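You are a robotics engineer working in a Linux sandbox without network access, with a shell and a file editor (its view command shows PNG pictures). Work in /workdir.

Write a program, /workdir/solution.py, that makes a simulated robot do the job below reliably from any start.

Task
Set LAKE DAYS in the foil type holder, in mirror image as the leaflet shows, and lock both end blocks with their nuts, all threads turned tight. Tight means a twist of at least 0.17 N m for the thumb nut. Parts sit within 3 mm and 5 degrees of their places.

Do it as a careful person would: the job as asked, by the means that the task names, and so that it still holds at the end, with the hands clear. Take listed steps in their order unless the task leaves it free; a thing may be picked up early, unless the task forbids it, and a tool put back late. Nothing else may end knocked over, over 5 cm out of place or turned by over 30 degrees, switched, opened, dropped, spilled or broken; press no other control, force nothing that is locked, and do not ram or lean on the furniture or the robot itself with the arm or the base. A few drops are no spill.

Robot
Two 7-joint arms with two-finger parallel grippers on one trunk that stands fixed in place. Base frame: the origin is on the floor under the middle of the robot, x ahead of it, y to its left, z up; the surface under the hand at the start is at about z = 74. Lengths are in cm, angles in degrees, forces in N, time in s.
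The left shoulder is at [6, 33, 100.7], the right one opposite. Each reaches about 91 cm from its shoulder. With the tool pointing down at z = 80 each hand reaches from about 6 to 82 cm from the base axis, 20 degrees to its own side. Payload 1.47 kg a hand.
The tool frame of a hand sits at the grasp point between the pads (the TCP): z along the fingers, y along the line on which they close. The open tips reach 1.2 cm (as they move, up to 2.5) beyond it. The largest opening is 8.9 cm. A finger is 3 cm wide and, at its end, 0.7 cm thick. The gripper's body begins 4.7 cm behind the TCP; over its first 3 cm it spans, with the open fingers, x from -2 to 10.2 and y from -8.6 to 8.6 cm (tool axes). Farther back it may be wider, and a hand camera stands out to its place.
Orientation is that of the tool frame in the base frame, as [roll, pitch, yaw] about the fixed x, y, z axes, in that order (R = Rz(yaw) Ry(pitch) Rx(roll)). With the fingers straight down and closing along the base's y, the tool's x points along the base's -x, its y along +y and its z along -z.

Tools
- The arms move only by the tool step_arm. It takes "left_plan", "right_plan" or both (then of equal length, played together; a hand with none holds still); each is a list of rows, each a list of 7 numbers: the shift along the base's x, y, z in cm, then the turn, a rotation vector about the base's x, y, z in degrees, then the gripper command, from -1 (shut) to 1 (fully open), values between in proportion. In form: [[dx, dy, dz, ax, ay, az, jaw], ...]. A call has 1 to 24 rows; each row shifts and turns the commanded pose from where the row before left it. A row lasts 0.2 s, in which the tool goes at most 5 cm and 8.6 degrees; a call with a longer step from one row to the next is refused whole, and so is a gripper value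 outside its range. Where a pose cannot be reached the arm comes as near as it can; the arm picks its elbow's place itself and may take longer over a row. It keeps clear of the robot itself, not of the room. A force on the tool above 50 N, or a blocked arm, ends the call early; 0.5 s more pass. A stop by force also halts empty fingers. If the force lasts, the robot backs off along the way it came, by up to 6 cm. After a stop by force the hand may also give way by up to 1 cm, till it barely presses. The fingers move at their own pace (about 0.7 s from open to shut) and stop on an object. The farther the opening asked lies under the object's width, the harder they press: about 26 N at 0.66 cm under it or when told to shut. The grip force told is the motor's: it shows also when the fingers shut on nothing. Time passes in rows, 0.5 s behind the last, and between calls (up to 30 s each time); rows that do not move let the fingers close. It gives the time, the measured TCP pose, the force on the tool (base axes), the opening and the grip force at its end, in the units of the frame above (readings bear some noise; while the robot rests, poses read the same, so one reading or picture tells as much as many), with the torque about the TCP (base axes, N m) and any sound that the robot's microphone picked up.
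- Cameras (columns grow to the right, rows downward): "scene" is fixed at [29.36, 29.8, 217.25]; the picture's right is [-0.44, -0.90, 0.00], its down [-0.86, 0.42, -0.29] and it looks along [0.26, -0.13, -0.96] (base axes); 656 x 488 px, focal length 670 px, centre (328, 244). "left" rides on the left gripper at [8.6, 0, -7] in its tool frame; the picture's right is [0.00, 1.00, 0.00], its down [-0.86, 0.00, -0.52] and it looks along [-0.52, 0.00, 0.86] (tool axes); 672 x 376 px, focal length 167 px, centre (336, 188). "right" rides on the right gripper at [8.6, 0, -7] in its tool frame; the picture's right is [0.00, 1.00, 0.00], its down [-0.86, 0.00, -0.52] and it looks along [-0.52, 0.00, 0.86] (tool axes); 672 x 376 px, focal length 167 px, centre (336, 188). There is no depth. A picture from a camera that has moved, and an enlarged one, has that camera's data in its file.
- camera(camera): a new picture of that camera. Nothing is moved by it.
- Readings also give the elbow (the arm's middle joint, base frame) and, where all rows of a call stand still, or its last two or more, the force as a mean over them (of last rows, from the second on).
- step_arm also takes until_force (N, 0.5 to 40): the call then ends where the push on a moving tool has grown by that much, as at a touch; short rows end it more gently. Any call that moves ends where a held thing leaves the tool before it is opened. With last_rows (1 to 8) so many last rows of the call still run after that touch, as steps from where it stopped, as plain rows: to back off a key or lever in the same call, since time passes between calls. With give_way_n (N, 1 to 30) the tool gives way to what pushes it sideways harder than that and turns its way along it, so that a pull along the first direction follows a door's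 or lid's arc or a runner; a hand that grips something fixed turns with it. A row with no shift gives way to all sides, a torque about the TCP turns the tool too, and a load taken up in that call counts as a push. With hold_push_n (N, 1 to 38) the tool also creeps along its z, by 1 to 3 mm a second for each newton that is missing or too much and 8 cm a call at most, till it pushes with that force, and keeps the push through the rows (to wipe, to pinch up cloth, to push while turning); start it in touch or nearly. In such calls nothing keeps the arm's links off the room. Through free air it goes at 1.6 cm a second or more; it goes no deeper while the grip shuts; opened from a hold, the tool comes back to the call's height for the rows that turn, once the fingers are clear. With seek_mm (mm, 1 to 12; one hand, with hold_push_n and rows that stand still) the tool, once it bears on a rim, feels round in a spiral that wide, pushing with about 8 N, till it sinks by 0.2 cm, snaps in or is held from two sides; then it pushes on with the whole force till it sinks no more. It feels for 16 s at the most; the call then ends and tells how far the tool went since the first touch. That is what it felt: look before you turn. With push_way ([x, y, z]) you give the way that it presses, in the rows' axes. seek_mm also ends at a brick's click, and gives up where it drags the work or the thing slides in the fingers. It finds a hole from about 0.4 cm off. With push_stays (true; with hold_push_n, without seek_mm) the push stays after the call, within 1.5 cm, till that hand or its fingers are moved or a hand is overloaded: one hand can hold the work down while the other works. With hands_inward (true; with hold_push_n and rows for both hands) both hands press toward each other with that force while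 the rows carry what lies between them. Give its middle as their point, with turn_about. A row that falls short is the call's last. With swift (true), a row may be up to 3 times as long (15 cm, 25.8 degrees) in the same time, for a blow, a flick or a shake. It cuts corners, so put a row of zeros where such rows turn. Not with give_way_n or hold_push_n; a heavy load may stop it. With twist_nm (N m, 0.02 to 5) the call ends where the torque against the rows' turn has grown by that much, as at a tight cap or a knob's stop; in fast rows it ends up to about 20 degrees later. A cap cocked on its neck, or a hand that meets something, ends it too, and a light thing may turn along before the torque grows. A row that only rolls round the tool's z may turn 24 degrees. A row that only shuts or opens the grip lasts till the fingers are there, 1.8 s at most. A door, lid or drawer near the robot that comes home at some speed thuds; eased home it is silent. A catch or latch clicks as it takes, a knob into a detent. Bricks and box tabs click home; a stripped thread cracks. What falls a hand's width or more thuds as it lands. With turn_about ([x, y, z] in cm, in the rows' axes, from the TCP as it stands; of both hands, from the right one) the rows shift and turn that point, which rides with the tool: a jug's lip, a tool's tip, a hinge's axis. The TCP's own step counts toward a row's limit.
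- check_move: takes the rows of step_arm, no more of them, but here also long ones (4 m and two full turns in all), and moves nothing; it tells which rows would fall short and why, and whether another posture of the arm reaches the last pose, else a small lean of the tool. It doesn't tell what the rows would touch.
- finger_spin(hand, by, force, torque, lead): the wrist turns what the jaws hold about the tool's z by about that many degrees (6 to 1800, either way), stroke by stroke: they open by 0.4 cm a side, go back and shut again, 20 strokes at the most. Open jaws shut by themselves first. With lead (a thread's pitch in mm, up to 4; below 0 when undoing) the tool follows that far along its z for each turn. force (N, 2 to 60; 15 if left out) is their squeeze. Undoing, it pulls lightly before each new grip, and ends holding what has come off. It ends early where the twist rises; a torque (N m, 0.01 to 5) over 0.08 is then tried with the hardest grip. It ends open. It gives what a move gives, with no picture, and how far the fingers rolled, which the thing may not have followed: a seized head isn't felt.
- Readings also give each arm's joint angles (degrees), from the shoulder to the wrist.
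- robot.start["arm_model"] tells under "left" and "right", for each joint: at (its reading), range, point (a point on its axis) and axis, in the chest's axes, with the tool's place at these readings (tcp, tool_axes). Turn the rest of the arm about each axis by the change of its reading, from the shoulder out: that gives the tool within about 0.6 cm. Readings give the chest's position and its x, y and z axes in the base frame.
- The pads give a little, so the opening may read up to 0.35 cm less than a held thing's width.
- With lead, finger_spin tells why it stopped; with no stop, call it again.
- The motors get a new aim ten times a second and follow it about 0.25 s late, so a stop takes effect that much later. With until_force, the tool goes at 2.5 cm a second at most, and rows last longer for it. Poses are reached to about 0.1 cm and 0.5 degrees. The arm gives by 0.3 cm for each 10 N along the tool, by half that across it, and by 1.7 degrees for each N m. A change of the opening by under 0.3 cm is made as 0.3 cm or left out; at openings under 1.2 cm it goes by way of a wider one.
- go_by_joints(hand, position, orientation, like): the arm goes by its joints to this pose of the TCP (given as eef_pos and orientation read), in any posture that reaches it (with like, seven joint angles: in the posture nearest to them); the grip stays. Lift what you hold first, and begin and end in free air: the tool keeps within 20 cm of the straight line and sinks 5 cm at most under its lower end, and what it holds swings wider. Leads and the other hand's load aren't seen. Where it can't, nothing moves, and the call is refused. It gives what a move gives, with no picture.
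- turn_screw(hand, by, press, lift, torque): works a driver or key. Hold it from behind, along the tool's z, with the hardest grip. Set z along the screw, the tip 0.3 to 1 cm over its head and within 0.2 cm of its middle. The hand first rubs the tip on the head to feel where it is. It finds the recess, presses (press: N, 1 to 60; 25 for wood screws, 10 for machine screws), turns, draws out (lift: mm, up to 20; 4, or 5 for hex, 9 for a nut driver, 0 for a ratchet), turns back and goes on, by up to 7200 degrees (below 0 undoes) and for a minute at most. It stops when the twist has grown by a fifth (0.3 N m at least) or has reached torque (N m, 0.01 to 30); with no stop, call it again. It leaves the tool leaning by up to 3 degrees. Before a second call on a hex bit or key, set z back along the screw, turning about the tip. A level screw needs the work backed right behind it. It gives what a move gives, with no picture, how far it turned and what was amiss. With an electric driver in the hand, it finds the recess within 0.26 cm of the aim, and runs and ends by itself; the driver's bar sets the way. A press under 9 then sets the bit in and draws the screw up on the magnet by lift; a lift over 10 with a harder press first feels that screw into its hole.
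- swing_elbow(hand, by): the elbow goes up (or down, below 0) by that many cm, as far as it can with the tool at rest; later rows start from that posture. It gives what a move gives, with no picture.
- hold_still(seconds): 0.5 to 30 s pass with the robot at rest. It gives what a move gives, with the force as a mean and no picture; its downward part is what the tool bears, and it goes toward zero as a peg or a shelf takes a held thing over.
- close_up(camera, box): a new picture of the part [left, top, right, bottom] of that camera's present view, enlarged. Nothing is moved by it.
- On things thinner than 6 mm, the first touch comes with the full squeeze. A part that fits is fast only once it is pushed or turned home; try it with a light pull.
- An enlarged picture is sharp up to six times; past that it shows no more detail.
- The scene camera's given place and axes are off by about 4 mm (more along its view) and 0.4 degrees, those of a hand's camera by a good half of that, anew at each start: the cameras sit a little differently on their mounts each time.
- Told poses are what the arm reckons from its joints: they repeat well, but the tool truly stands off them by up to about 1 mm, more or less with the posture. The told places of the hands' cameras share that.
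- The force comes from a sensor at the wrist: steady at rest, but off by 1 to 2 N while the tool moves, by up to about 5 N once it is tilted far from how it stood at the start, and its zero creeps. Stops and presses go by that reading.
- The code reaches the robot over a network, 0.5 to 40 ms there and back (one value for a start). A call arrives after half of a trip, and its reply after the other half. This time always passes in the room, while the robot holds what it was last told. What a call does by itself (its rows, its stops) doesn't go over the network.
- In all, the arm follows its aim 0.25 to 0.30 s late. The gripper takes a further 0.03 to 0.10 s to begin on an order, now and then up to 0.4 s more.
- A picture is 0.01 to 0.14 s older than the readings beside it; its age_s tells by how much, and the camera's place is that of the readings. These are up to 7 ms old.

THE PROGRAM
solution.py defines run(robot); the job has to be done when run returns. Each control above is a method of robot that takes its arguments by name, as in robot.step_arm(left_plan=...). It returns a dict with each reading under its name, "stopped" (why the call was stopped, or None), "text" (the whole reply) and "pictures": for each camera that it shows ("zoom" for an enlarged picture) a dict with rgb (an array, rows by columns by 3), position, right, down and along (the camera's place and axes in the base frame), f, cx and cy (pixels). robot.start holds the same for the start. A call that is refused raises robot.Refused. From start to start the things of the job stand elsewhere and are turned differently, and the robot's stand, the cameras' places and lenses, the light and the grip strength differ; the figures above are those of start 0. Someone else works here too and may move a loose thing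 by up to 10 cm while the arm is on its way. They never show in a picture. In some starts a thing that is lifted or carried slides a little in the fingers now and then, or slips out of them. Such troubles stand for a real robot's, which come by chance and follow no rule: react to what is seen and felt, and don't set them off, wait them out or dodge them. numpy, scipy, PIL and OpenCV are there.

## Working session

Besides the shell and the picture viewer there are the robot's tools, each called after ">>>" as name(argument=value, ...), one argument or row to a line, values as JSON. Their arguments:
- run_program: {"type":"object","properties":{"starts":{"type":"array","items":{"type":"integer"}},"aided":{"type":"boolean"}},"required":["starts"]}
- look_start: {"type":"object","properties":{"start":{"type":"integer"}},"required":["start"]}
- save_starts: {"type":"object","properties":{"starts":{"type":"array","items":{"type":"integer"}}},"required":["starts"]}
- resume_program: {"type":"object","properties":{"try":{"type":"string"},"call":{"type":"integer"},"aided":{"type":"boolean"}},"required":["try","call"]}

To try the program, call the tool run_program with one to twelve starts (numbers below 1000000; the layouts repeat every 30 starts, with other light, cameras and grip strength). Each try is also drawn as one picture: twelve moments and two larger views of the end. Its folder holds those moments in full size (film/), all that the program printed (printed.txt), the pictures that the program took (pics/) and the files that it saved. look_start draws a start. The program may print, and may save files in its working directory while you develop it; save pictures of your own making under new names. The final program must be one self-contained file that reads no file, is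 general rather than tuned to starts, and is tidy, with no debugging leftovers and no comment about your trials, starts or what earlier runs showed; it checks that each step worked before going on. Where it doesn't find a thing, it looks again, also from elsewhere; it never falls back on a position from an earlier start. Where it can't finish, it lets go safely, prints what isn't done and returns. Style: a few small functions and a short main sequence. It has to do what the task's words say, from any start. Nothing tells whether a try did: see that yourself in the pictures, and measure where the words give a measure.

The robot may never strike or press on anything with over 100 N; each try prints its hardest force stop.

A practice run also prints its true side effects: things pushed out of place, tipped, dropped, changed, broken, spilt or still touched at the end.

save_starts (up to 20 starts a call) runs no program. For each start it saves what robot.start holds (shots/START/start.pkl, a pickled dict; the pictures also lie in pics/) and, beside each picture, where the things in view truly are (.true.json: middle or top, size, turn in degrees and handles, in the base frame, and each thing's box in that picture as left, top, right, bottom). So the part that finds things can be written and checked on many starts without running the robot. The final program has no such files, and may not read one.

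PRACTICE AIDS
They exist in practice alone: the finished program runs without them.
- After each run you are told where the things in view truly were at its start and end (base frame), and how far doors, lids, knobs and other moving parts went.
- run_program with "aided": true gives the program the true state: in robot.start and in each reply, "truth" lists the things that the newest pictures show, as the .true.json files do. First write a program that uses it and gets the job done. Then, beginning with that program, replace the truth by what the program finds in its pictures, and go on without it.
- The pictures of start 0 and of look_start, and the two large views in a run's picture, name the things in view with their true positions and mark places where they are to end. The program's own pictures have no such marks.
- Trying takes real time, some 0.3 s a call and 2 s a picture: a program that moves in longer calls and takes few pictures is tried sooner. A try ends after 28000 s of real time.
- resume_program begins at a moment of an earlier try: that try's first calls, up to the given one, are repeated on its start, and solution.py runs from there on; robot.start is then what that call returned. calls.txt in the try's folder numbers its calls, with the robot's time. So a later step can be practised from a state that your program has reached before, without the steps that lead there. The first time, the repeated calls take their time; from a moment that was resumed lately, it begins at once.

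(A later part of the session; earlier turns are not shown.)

```bash
cd /workdir && cat > tmp/t_x.py <<'EOF'
import re,glob,numpy as np
np.set_printoptions(suppress=True,precision=2,linewidth=200)
R={}
for f in sorted(glob.glob('runs/014_start*/log.txt')):
    L=open(f).read().split('\n'); hz=[float(re.findall(r'-?\d+\.\d*',l.split('HOLDER')[1])[2]) for l in L if 'HOLDER' in l]
    for i,l in enumerate(L):
        if ' hold ' in l and ' grip ' in L[i-1] and ' holder ' in L[i+1]:
            k=l.split()[4]; k=k if len(k)>1 else 'type'
            far=float(re.search(r'far (\S+)',l).group(1)); aside=float(re.search(r'aside (\S+)',l).group(1))
            hs=[]
            for x in L[i+2:i+10]:
                if ' lower ' in x: hs.append(float(re.findall(r'-?\d+\.\d*',x.split('lower')[1])[2]))
                if ' row ' in x or 'STATE' in x: break
            if aside>0.2 or abs(far)>0.45: print('slid',f[9:-8],l[l.index('hold'):][:100],hs); continue
            if hs[-1]<0.45: R.setdefault(k,[]).append((far,hs[-1],aside,int(re.search(r'start(\d+)',f).group(1))))
for k,r in R.items():
    r=np.array(r); print(k,len(r),r[:,:3].mean(0),r[:,:3].std(0),np.corrcoef(r[:,0],r[:,1])[0,1].round(2),np.sort(r[:,0])[[0,1,-3,-2,-1]],np.sort(r[:,1])[[0,1,-3,-2,-1]])
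r=np.array(R['type'])
for s in np.unique(r[:,3]): print(int(s),r[r[:,3]==s,:2].mean(0),r[r[:,3]==s,:2].std(0))
EOF
python3 tmp/t_x.py
```

```text
slid start15 hold A [-0.17  0.05  0.49] -3.51 far 0.49 aside 0.18 0.75 0.77 2.4 [-0.18]
slid start15 hold space [-0.42 -0.    0.42] 3.01 far 0.59 aside 0.02 0.82 0.0 2.4 [-0.37]
slid start5 hold L [-0.37 -0.02  0.32] 0.73 far 0.48 aside 0.06 0.75 0.74 2.41 [-0.36]
nut 20 [-0.03 -0.01  0.05] [0.04 0.17 0.02] -0.26 [-0.12 -0.09  0.02  0.03  0.05] [-0.59 -0.07  0.06  0.31  0.33]
type 74 [0.07 0.02 0.05] [0.09 0.05 0.02] 0.21 [-0.21 -0.12  0.27  0.28  0.39] [-0.09 -0.06  0.07  0.09  0.35]
space 7 [0.18 0.01 0.04] [0.07 0.02 0.01] -0.06 [0.07 0.09 0.21 0.22 0.29] [-0.02  0.    0.02  0.03  0.04]
block 15 [ 0.12 -0.03  0.05] [0.04 0.05 0.02] 0.36 [0.04 0.06 0.16 0.18 0.2 ] [-0.11 -0.1   0.01  0.03  0.09]
0 [0.05 0.06] [0.12 0.1 ]
2 [ 0.12 -0.  ] [0.11 0.03]
5 [0.1  0.05] [0.1  0.01]
7 [0.08 0.01] [0.08 0.01]
8 [0.09 0.03] [0.04 0.03]
10 [0.06 0.02] [0.05 0.02]
11 [-0.04  0.04] [0.07 0.01]
15 [ 0.03 -0.01] [0.08 0.03]
17 [0.07 0.01] [0.09 0.01]
18 [0.05 0.  ] [0.09 0.02]
```

```bash
cd /workdir && wc -l src/*.py && cat mk.sh && cat tmp/dbg.py && cat src/a_base.py src/b_arm.py
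```

```text
  223 src/a_base.py
  191 src/b_arm.py
  250 src/c_cam.py
  140 src/d_holder.py
   52 src/e_blobs.py
  246 src/f_shapes.py
  131 src/g_stock.py
  109 src/h_plan.py
  223 src/i_act.py
   83 src/z_main.py
 1648 total
#!/bin/bash
# usage: mk.sh [debug file appended]  -> solution.py
cd /workdir; cat src/*.py $1 > solution.py
cat src/*.py > core.py
python3 -c "import ast;ast.parse(open('solution.py').read())"


import pickle, time, traceback
LIMIT_STEPS, LIMIT_MISHAPS, LIMIT_REAL = 13, 3, 3600
_out = []
_S = {}


def note(*values):
    s = ' '.join(str(np.round(v, 2)) if isinstance(v, (float, np.ndarray, np.floating)) else str(v) for v in values)
    _out.append(f"[{_S['spy'].clock:.0f}s c{_S['spy'].n} p{len(_S['spy'].log)}] " + s)


class Spy:
    def __init__(self, robot):
        self._r = robot; self.start = robot.start; self.log = []; self.clock = 0; self.n = 0; self.calls = []
    def __getattr__(self, name):
        f = getattr(self._r, name)
        if not callable(f) or name == 'Refused': return f
        def call(**kw):
            r = f(**kw); self.n += 1; self.clock = r.get('clock', self.clock)
            if name == 'close_up':
                arm = [a for a in _S['arms'] if a.side == kw['camera']][0]
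                b = _S.get('bench')
                pic = dict(r['pictures']['zoom'])
                pic['rgb'] = cv2.imencode('.jpg', pic['rgb'], [1, 97])[1]
                self.log.append(dict(pic, hand=arm.side, gap=arm.gap, tool=arm.pose, held=arm.held and (arm.held.kind, arm.held.pose.copy()),
                                     bench=b and (b.holder, [(p.kind, p.pose.copy()) for p in b.row], [(p.kind, p.pose.copy()) for p in b.loose])))
            else:
                self.calls.append((self.n, name, {k: v for k, v in r.items() if k not in ('pictures',)}, kw))
                if r.get('stopped') and 'until_force' not in kw or 'out of reach' in r['text']: note('   STOP', name, r.get('stopped') or r['text'][:300])
            return r
        return call


Arm.force = property(lambda self: np.array(self.reading[self.side + '_ft_force']))
RESUME = None


class Halt(BaseException):
    pass


def run(robot):
    np.set_printoptions(suppress=True, precision=2, linewidth=200)
    t0 = time.time()
    spy = _S['spy'] = Spy(robot)
    states = []
    if RESUME:
        import base64
        st = pickle.loads(base64.b64decode(RESUME))
        spy.start = dict(st['start'], **{k: v for k, v in robot.start.items()}); spy.n = st['n']
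    arms = _S['arms'] = [Arm(spy, side) for side in ('left', 'right')]
    g = globals(); adv, go, mishaps = advance, let_go, []
    def advance2(arms, bench):
        if len(bench.row) >= LIMIT_STEPS or time.time() - t0 > LIMIT_REAL or len(mishaps) > LIMIT_MISHAPS: raise Halt()
        states.append(dict(n=spy.n, start={k: spy.start[k] for k in ('arm_model', 'chest position')}, holder=bench.holder.tolist(),
                           row=[(p.kind, p.pose.tolist()) for p in bench.row], loose=[(p.kind, p.pose.tolist()) for p in bench.loose], rests=[(p.kind, p.pose.tolist()) for p in bench.block_rests],
                           arms=[dict(mount_error=a.mount_error.tolist(), opening=float(a.opening), parked=bool(a.parked)) for a in arms]))
        note('STATE', len(states) - 1)
        try: adv(arms, bench)
        except Trouble as e:
            mishaps.append(f'{spy.clock:.0f}s {e}'); note('TROUBLE', e); raise
    g['advance'] = advance2
    bench = None
    try:
        if RESUME:
            bench = _S['bench'] = Bench(np.array(st['holder']))
            bench.row, bench.loose, bench.block_rests = ([Piece(k, np.array(p)) for k, p in st.get(key, [])] for key in ('row', 'loose', 'rests'))
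            for a, d in zip(arms, st['arms']):
                a.mount_error, a.opening, a.parked = np.array(d['mount_error']), d['opening'], d['parked']
        else:
            bench = _S['bench'] = get_bearings(spy, arms)
        note('HOLDER', bench.holder[:3, 3], heading(bench.holder))
        note('STOCK', ' '.join(f'{p.kind}:{p.clear:.2f}' for p in bench.loose), dict(missing(bench)))
        do_job(arms, bench)
    except Halt:
        pass
    except Exception:
        print(traceback.format_exc())
    try:
        for arm in arms: park(arm, bench)
    except Exception:
        print(traceback.format_exc()[-300:])
    open('log.txt', 'w').write('\n'.join(_out) + '\n')
    pickle.dump(dict(log=spy.log, calls=spy.calls, states=states, mounts={a.side: a.mount_error for a in arms}), open('data.pkl', 'wb'))
    print('; '.join(mishaps))
    print('set', bench and len(bench.row), 'sim', round(spy.clock), 'real', round(time.time() - t0), 'pics', len(spy.log))
"""Set LAKE DAYS in the foil type holder and lock both end blocks with their nuts.

Lengths are in cm and angles in degrees; poses are 4x4 matrices in the robot's base frame.
The holder's frame has its origin in the middle of the plate's top, x along the row to the
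robot's right, y toward the handle and z up. A type that is set has the same axes.
"""
from collections import Counter
from contextlib import suppress
from copy import copy
from dataclasses import dataclass
from functools import lru_cache
from itertools import product

import cv2
import numpy as np
from scipy.spatial.transform import Rotation

# ---------------------------------------------------------------- the things of the job

WIDTHS = {'L': 1.6, 'A': 2.25, 'K': 2.05, 'E': 1.75, 'D': 2.15, 'Y': 2.35, 'S': 1.85, 'N': 2.45, 'R': 1.95, 'F': 1.5}
SIZES = {**{letter: (width, 2.4, 2.4) for letter, width in WIDTHS.items()},
         'space': (1.2, 2.4, 2.0), 'block': (5.0, 2.4, 1.0), 'nut': (2.4, 2.4, 1.3), 'unknown': (2.8, 2.8, 2.8)}
# The raised, mirrored letters as seen on the types' faces: polygons in tenths of a millimetre.
GLYPHS = {
    'L': '21,96 21,-57 -66,-57 -66,-96 66,-96 66,96',
    'A': '-14,96 -99,-96 -56,-96 -33,-44 33,-44 56,-96 99,-96 14,96 | 0,31 16,-6 -16,-6',
    'K': '-68,96 16,5 -88,-96 -31,-96 48,-19 48,-96 89,-96 89,96 48,96 48,27 -15,96',
    'E': '-70,96 -70,58 23,58 23,20 -67,20 -67,-18 23,-18 23,-58 -74,-58 -74,-96 73,-96 73,96',
    'D': '12,96 -35,87 -68,65 -87,34 -94,0 -86,-35 -65,-66 -32,-88 11,-96 93,-96 93,96 | '
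         '18,58 50,58 50,-58 16,-58 -18,-51 -37,-36 -47,-17 -50,0 -46,22 -34,41 -13,53',
    'Y': '-104,96 -22,2 -22,-96 22,-96 22,2 104,96 49,96 0,40 -49,96',
    'S': '-22,96 -69,82 -69,33 -35,52 -13,59 10,58 20,54 26,48 14,33 -59,-3 -79,-41 -73,-63 -57,-81 -31,-92 2,-97 '
         '39,-93 77,-78 77,-23 42,-49 17,-59 -12,-58 -27,-48 -13,-29 60,8 79,41 72,65 55,82 25,94',
    'N': '-108,96 -108,-96 -70,-96 61,28 61,-96 108,-96 108,96 70,96 -61,-28 -61,96',
    'R': '4,96 -23,81 -37,63 -42,36 -35,11 -19,-5 -84,-96 -33,-96 7,-38 24,-22 40,-18 40,-96 82,-96 82,96 | '
         '40,60 40,18 17,20 6,26 1,38 5,52 17,58',
    'F': '-61,96 -61,58 15,58 15,24 -60,24 -60,-14 15,-14 15,-96 61,-96 61,96',
}
GLYPH_TOP, TYPE_FACE = 1.2, 1.05
ROW = ['L', 'A', 'K', 'E', 'space', 'D', 'A', 'Y', 'S']
PLATE_CORNER = (14.12, 3.46, -0.06)
STUD_X, STUD_TOP = 12.47, 2.1
HOLE_X = 1.05
TABLE_Z, MAT_Z, TRAY_Z = -2.8, -1.6, -1.2
NOMINAL_TABLE_Z = 74.0
# Boxes in the holder's frame, as x0, x1, y0, y1, top; later ones lie on earlier ones.
TABLE = (-59.5, 59.5, -38.5, 41.5, TABLE_Z)
MAT = (-43.0, 43.0, -11.2, 41.5, MAT_Z)
TRAYS = [(-37.6, -17.6, -8.7, 6.3, -0.8), (17.6, 37.6, -8.7, 6.3, -0.8)]
TRAY_FLOORS = [(x0 + .5, x1 - .5, y0 + .5, y1 - .5, TRAY_Z) for x0, x1, y0, y1, _ in TRAYS]
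HOLDER = [(-14.15, 14.15, -3.5, 3.5, 0.0), (-9.9, 9.9, 1.25, 2.05, 0.8), (-9.9, 9.9, -2.05, -1.25, 0.8),
          (-0.35, 0.35, 3.5, 6.0, -0.3), (-1.1, 1.1, 5.8, 14.0, 0.5)]
STUDS = [(x - .3, x + .3, -.3, .3, STUD_TOP) for x in (-STUD_X, STUD_X)]
LEAFLET_HALF_WIDTH, LEAFLET_FOOT, LEAFLET_SLOPE = 21.5, 23.0, 1.6

# ---------------------------------------------------------------- geometry

UP = np.array([0.0, 0.0, 1.0])


class Trouble(Exception):
    """A step could not be done."""


def name_of(kind):
    return {'space': 'the word space', 'block': 'an end block', 'nut': 'a thumb nut'}.get(kind, f'the type {kind}')


def note(*values):
    print(*[np.round(v, 2) if isinstance(v, (float, np.ndarray, np.floating)) else v for v in values])


def frame(rotation=np.eye(3), origin=(0, 0, 0)):
    rotation, origin = np.asarray(rotation, float), np.asarray(origin, float)
    pose = np.zeros(np.broadcast_shapes(rotation.shape[:-2], origin.shape[:-1]) + (4, 4))
    pose[..., :3, :3], pose[..., :3, 3], pose[..., 3, 3] = rotation, origin, 1
    return pose


def shift(x=0.0, y=0.0, z=0.0):
    return frame(origin=np.stack(np.broadcast_arrays(x, y, z), -1))


def spin(rotvec):
    rotvec = np.asarray(rotvec, float)
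    matrices = Rotation.from_rotvec(rotvec.reshape(-1, 3), degrees=True).as_matrix()
    return frame(matrices.reshape(rotvec.shape[:-1] + (3, 3)))


def turn(axis, degrees):
    return spin(np.multiply.outer(degrees, np.eye(3)['xyz'.index(axis)]))


def moved(pose, by):
    return frame(origin=by) @ pose


def apply(pose, points):
    return points @ np.swapaxes(pose[..., :3, :3], -1, -2) + pose[..., None, :3, 3]


def inv(pose):
    return np.linalg.inv(pose)


def unit(vectors):
    return vectors / np.maximum(np.linalg.norm(vectors, axis=-1, keepdims=True), 1e-9)


def dot(a, b):
    return (a * b).sum(-1)


def rotvec_between(a, b):
    """The turn from pose a to pose b, about the base's axes."""
    return Rotation.from_matrix(b[..., :3, :3] @ np.swapaxes(a[..., :3, :3], -1, -2)).as_rotvec(degrees=True)


def angle_between(a, b):
    trace = (a[..., :3, :3] * b[..., :3, :3]).sum((-1, -2))
    return np.degrees(np.arccos(np.clip((trace - 1) / 2, -1, 1)))


def distance(a, b):
    return np.linalg.norm(a[..., :3, 3] - b[..., :3, 3], axis=-1)


def tipped_to(direction):
    """The shortest turn that takes the vertical to this direction."""
    axis = np.cross(UP, direction)
    return spin(unit(axis) * np.degrees(np.arctan2(np.linalg.norm(axis, axis=-1), direction[..., 2]))[..., None])


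def heading(pose):
    """The pose's turn about its own z, once that axis is set upright."""
    level = inv(tipped_to(pose[:3, 2])) @ pose
    return np.degrees(np.arctan2(level[1, 0], level[0, 0]))


def grid(*axes):
    return np.stack(np.meshgrid(*axes, indexing='ij'), -1).reshape(-1, len(axes))


def steps(limit, step):
    """Evenly spaced values from -limit to limit, with zero among them."""
    count = int(round(limit / step))
    return np.arange(-count, count + 1) * step


def corners(size):
    return grid(*[(-s / 2, s / 2) for s in size])


def lean(tool):
    """How far the tool points off straight down."""
    return np.degrees(np.arccos(np.clip(-tool[..., 2, 2], -1, 1)))


@dataclass(eq=False)
class Piece:
    """A thing on the bench, with how clearly its edges showed and how well its letter matched."""
    kind: str
    pose: np.ndarray
    clear: float = 0.0
    match: float = 0.0

    @property
    def place(self):
        return self.pose[:3, 3]

    @property
    def corners(self):
        return apply(self.pose, corners(SIZES[self.kind]))


class Bench:
    """The holder's pose, the furniture round it, the pieces that are set and the loose ones known so far."""
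    CELL, LOW, SHAPE = 0.1, np.array([-75.0, -60.0]), (1200, 1500)

    def __init__(self, holder):
        self.holder = holder
        self.row, self.loose, self.block_rests = [], [], []
        self.furniture = np.full(self.SHAPE, -30.0, np.float32)
        for x0, x1, y0, y1, top in [TABLE, MAT] + TRAYS + TRAY_FLOORS + HOLDER + STUDS:
            (c0, r0), (c1, r1) = self.cells(np.array([[x0, y0], [x1, y1]]))
            self.furniture[r0:r1 + 1, c0:c1 + 1] = top
        x, y = (np.arange(n) * self.CELL + low for n, low in zip(self.SHAPE[::-1], self.LOW))
        leaflet = np.minimum(MAT_Z + (y - LEAFLET_FOOT) * LEAFLET_SLOPE, 26.0)
        self.furniture[np.ix_(y > LEAFLET_FOOT, abs(x) < LEAFLET_HALF_WIDTH)] = leaflet[y > LEAFLET_FOOT, None]
        self.furniture[y > TABLE[3]] = 30.0

    def others(self, piece=None):
        return [other for other in self.row + self.loose if other is not piece]

    def cells(self, local):
        cells = np.rint((local[..., :2] - self.LOW) / self.CELL).astype(np.int32)
        return np.clip(cells, 0, np.array(self.SHAPE[::-1], np.int32) - 1)

    def local(self, points):
        return (points - self.holder[:3, 3]) @ self.holder[:3, :3]

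    def world(self, points):
        return np.asarray(points, float) @ self.holder[:3, :3].T + self.holder[:3, 3]

    def height(self, points, relief=None):
        """The height of the surface under or over these points."""
        cells = self.cells(self.local(points))
        return (self.furniture if relief is None else relief)[cells[..., 1], cells[..., 0]] + self.holder[2, 3]

    def clearance(self, points, relief):
        return (points[..., 2] - self.height(points, relief)).min(-1)

    def relief(self, without=None, margin=0.2):
        """A height map of the furniture and the pieces, widened by the margin."""
        relief = self.furniture.copy()
        for piece in self.others(without):
            points = self.local(piece.corners)
            patch = cv2.fillConvexPoly(np.zeros(self.SHAPE, np.uint8), cv2.convexHull(self.cells(points)), 1) > 0
            relief[patch] = np.maximum(relief[patch], points[:, 2].max())
        size = 2 * int(round(margin / self.CELL)) + 1
        return cv2.dilate(relief, np.ones((size, size), np.uint8))


# ---------------------------------------------------------------- the arms

FULL_GAP, FINGER_HALF_WIDTH, FINGER_THICKNESS = 8.88, 1.6, 0.685
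UPPER_ARM, FOREARM, FOREARM_BEND, WRIST_OFFSET, WRIST_TO_TCP = 29.77, 35.12, 12.75, 7.6, 24.7
MAX_STRETCH, MAX_ROLL = 64.3, 145
FELL_SHORT = 'the arm fell short'
TOOL_DOWN = turn('x', 180)


def tip_reach(gap):
    """How far the fingertips stand beyond the TCP at this opening."""
    return float(np.interp(gap, [0, 2.4, 4.0, 5.8, 7.4, FULL_GAP], [2.46, 2.51, 2.41, 2.14, 1.75, 1.25]))


def gripper_boxes(gap):
    """The fingers and the rest of the hand, as pairs of opposite corners in the tool's frame."""
    y, z = gap / 2, tip_reach(gap)
    finger = np.array([[(-FINGER_HALF_WIDTH, y, z - 4.1), (FINGER_HALF_WIDTH, y + FINGER_THICKNESS, z)],
                       [(-1.1, y + FINGER_THICKNESS, z - 4.1), (1.1, y + 1.3, z - 0.85)]])
    linkage = np.array([[(-1.2, y + 0.2, z - 7.2), (1.2, y + 2.8, z - 4.1)],
                        [(-1.0, y + 2.8, z - 9.0), (1.0, y + 5.1, z - 5.8)]])
    body = np.array([[(-2.3, -5.2, -8.0), (2.3, 5.2, -4.6)], [(-3.8, -6.2, -18.0), (3.8, 5.2, -8.0)],
                     [(-5.5, -2.8, -12.0), (-3.8, 2.8, -8.0)], [(-4.0, -4.0, -30.0), (4.0, 4.0, -18.0)]])
    mirror = np.array([1, -1, 1])
    return np.vstack([finger, finger * mirror]), np.vstack([linkage, linkage * mirror, body])


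def box_surface(low, high, spacing):
    low, high = np.minimum(low, high), np.maximum(low, high)
    points = grid(*[np.linspace(a, b, int(np.ceil((b - a) / spacing)) + 1) for a, b in zip(low, high)])
    return points[(np.isclose(points, low) | np.isclose(points, high)).any(1)]


@lru_cache(maxsize=None)
def hand_points(gap):
    """Points on the hand and its camera, without the fingers."""
    camera = np.array([[(7.4, -1.4, -9.8), (10.2, 1.4, -6.5)], [(9.5, -1.4, -9.8), (10.9, 1.4, -8.0)]])
    points = np.vstack([box_surface(*box, 2.0) for box in np.vstack([gripper_boxes(gap)[1], camera])])
    return points[(points[:, 2] > -12.1) | (points[:, 2] < -29) | (abs(points[:, 0]) > 3.7)]


@lru_cache(maxsize=None)
def finger_points(narrowest, widest):
    """Points on the fingers' rounded ends, all the way between two openings."""
    rim = [(0, 0), (0.55, 0), (1.1, 0), (1.45, 0.15), (1.6, 0.5), (1.6, 1.3), (1.6, 2.2)]
    across = np.linspace(narrowest / 2 + 0.05, widest / 2 + FINGER_THICKNESS, 3)
    points = [(x, y, -back) for x, back in rim for y in across] + [(x, widest / 2 + 1.3, -0.85) for x in (0, 1.1)]
    points = np.array(points) + tip_reach(narrowest) * UP
    return np.unique((points * grid((1, -1), (1, -1), [1])[:, None]).reshape(-1, 3), axis=0)


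def gap_to_jaw(gap):
    return float(np.clip(2 * gap / FULL_GAP - 1, -1, 1))


def line(start, end, step=4.5, angle=8.0):
    """Poses on the straight way from start to end, without the start."""
    rotvec = rotvec_between(start, end)
    count = max(1, int(np.ceil(max(distance(start, end) / step, np.linalg.norm(rotvec) / angle))))
    part = np.arange(1, count + 1)[:, None] / count
    poses = spin(part * rotvec) @ start
    poses[:, :3, 3] = start[:3, 3] + part * (end[:3, 3] - start[:3, 3])
    return list(poses)


def swing(start, end, extra):
    """Poses from start to end that blend the tool's lean and its roll, rolling by extra more."""
    leans = [rotvec_between(np.eye(4), tipped_to(-pose[:3, 2])) for pose in (start, end)]
    first, last = (heading(pose @ TOOL_DOWN) for pose in (start, end))
    roll = (last - first + 180) % 360 - 180 + extra
    count = int(np.ceil(max(distance(start, end) / 4.2, np.hypot(roll, np.linalg.norm(leans[1] - leans[0])) / 7.5, 1)))
    part = np.linspace(0, 1, count + 1)[:, None]
    poses = spin(leans[0] + part * (leans[1] - leans[0])) @ turn('z', first + part[:, 0] * roll) @ TOOL_DOWN
    poses[:, :3, 3] = start[:3, 3] + part * (end[:3, 3] - start[:3, 3])
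    return poses


class Arm:
    """One arm: its commanded pose, its last readings, what it holds and what it can reach."""

    def __init__(self, robot, side):
        self.robot, self.side = robot, side
        model = robot.start['arm_model'][side]
        self.shoulder = np.add(robot.start['chest position'], model['point'][0])
        self.roll_sign = np.sign(np.dot(model['axis'][6], model['tool_axes'][2]))
        self.reading = robot.start
        self.aim = self.pose
        self.opening = FULL_GAP
        self.held = None
        self.mount_error = np.eye(4)
        self.out_of_reach = []
        self.parked = False

    @property
    def pose(self):
        rotation = Rotation.from_euler('xyz', self.reading[self.side + '_orientation'], degrees=True)
        return frame(rotation.as_matrix(), self.reading[self.side + '_eef_pos'])

    @property
    def gap(self):
        return self.reading[self.side + '_finger_gap']

    @property
    def joints(self):
        return np.array(self.reading[self.side + '_joint angles'])

    @property
    def roll(self):
        return self.roll_sign * self.joints[6]

    def call(self, control, **arguments):
        """Use one of the robot's controls for this hand, and go on from where it leaves the tool."""
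        self.reading = getattr(self.robot, control)(hand=self.side, **arguments)
        self.aim = self.pose

    def play(self, poses, **options):
        """Lead the tool through these poses. Returns why it was stopped, or None."""
        self.parked = False
        for first in range(0, len(poses), 24):
            way = np.array([self.aim] + list(poses[first:first + 24]))
            jaws = [gap_to_jaw(self.opening)] * (len(way) - 1)
            rows = np.c_[np.diff(way[:, :3, 3], axis=0), rotvec_between(way[:-1], way[1:]), jaws]
            self.reading = self.robot.step_arm(**{self.side + '_plan': rows.tolist()}, **options)
            is_short = distance(self.pose, way[-1]) > 1.0 or angle_between(self.pose, way[-1]) > 5
            stopped = self.reading['stopped'] or (FELL_SHORT if is_short else None)
            self.aim = self.pose if stopped else way[-1]
            if stopped:
                return stopped
        return None

    def go(self, goal, step=1.5, **options):
        """Go straight to the goal and come to rest. Returns why it was stopped, or None."""
        stopped = self.play(line(self.aim, goal, step) + [goal], **options)
        self.aim = self.pose
        return stopped

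    def set_gap(self, opening):
        self.opening = opening
        self.play([self.aim])

    def posture(self, poses):
        """With the elbow up: the wrist's place, the stretch, the wrist's bend and the last joint's angle."""
        along = poses[..., :3, 2]
        flange = poses[..., :3, 3] - WRIST_TO_TCP * along
        forearm = unit(flange - self.shoulder)
        for _ in range(4):
            outward = unit(forearm - dot(forearm, along)[..., None] * along)
            wrist = flange - WRIST_OFFSET * outward
            stretch = np.linalg.norm(wrist - self.shoulder, axis=-1)
            ahead = unit(wrist - self.shoulder)
            cosine = (FOREARM ** 2 + stretch ** 2 - UPPER_ARM ** 2) / (2 * FOREARM * stretch)
            droop = (np.arccos(np.clip(cosine, -1, 1)) + np.radians(FOREARM_BEND))[..., None]
            forearm = np.cos(droop) * ahead - np.sin(droop) * unit(UP - ahead[..., 2:] * ahead)
        bend = np.degrees(np.arccos(np.clip(dot(forearm, along), -1, 1)))
        roll = np.degrees(np.arctan2(dot(np.cross(outward, poses[..., :3, 0]), along), dot(outward, poses[..., :3, 0])))
        return wrist, stretch, bend, roll

    def strain(self, poses, spare=1.0):
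        """How awkward these poses are for the arm; infinite where it can't take them."""
        wrist, stretch, bend, roll = self.posture(poses)
        able = ((stretch < MAX_STRETCH - spare) & (stretch > 24) & (bend > 25) & (bend < 150) & (abs(roll) < MAX_ROLL)
                & (wrist[..., 2] > NOMINAL_TABLE_Z + 12))
        for failed in self.out_of_reach:
            able &= (distance(poses, failed) > 8) | (angle_between(poses, failed) > 20)
        return np.where(able, (roll / 110) ** 2 + ((stretch - 45) / 20) ** 2 + ((bend - 85) / 50) ** 2, np.inf)

    def travel(self, bench, goal, opening=None):
        """Go over everything on the bench to the goal and come to rest. Tells whether the tool got there."""
        self.opening = self.opening if opening is None else opening
        gaps = sorted(round(gap, 1) for gap in (self.gap, self.opening))
        points = np.vstack([finger_points(*gaps), hand_points(gaps[1])] + ([self.held.corners] if self.held else []))
        relief = np.maximum(bench.relief(margin=1.0), STUD_TOP + 0.3)

        def lifted(way):
            return moved(way, np.maximum(1.2 - bench.clearance(apply(way, points), relief), 0)[:, None] * UP)

        def cost(way):
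            roll = np.unwrap(self.posture(way)[3], period=360)
            roll += 360 * np.round((self.roll - roll[0]) / 360)
            return len(way) + 10 * np.maximum(abs(roll[1:]) - 172, 0).sum() + np.ptp(way[:, 2, 3])

        ends = lifted(np.array([self.aim, goal]))
        way = [self.aim, *min((lifted(swing(*ends, extra)) for extra in (0, 360, -360)), key=cost)]
        rows = [pose for start, end in zip(way, way[1:]) for pose in line(start, end, 4.9, 8.5)]
        stopped = self.play(rows + line(way[-1], goal, 2.0) + [goal] * 2)
        self.aim = self.pose
        if stopped == FELL_SHORT:
            self.out_of_reach.append(goal)
        return not stopped
```

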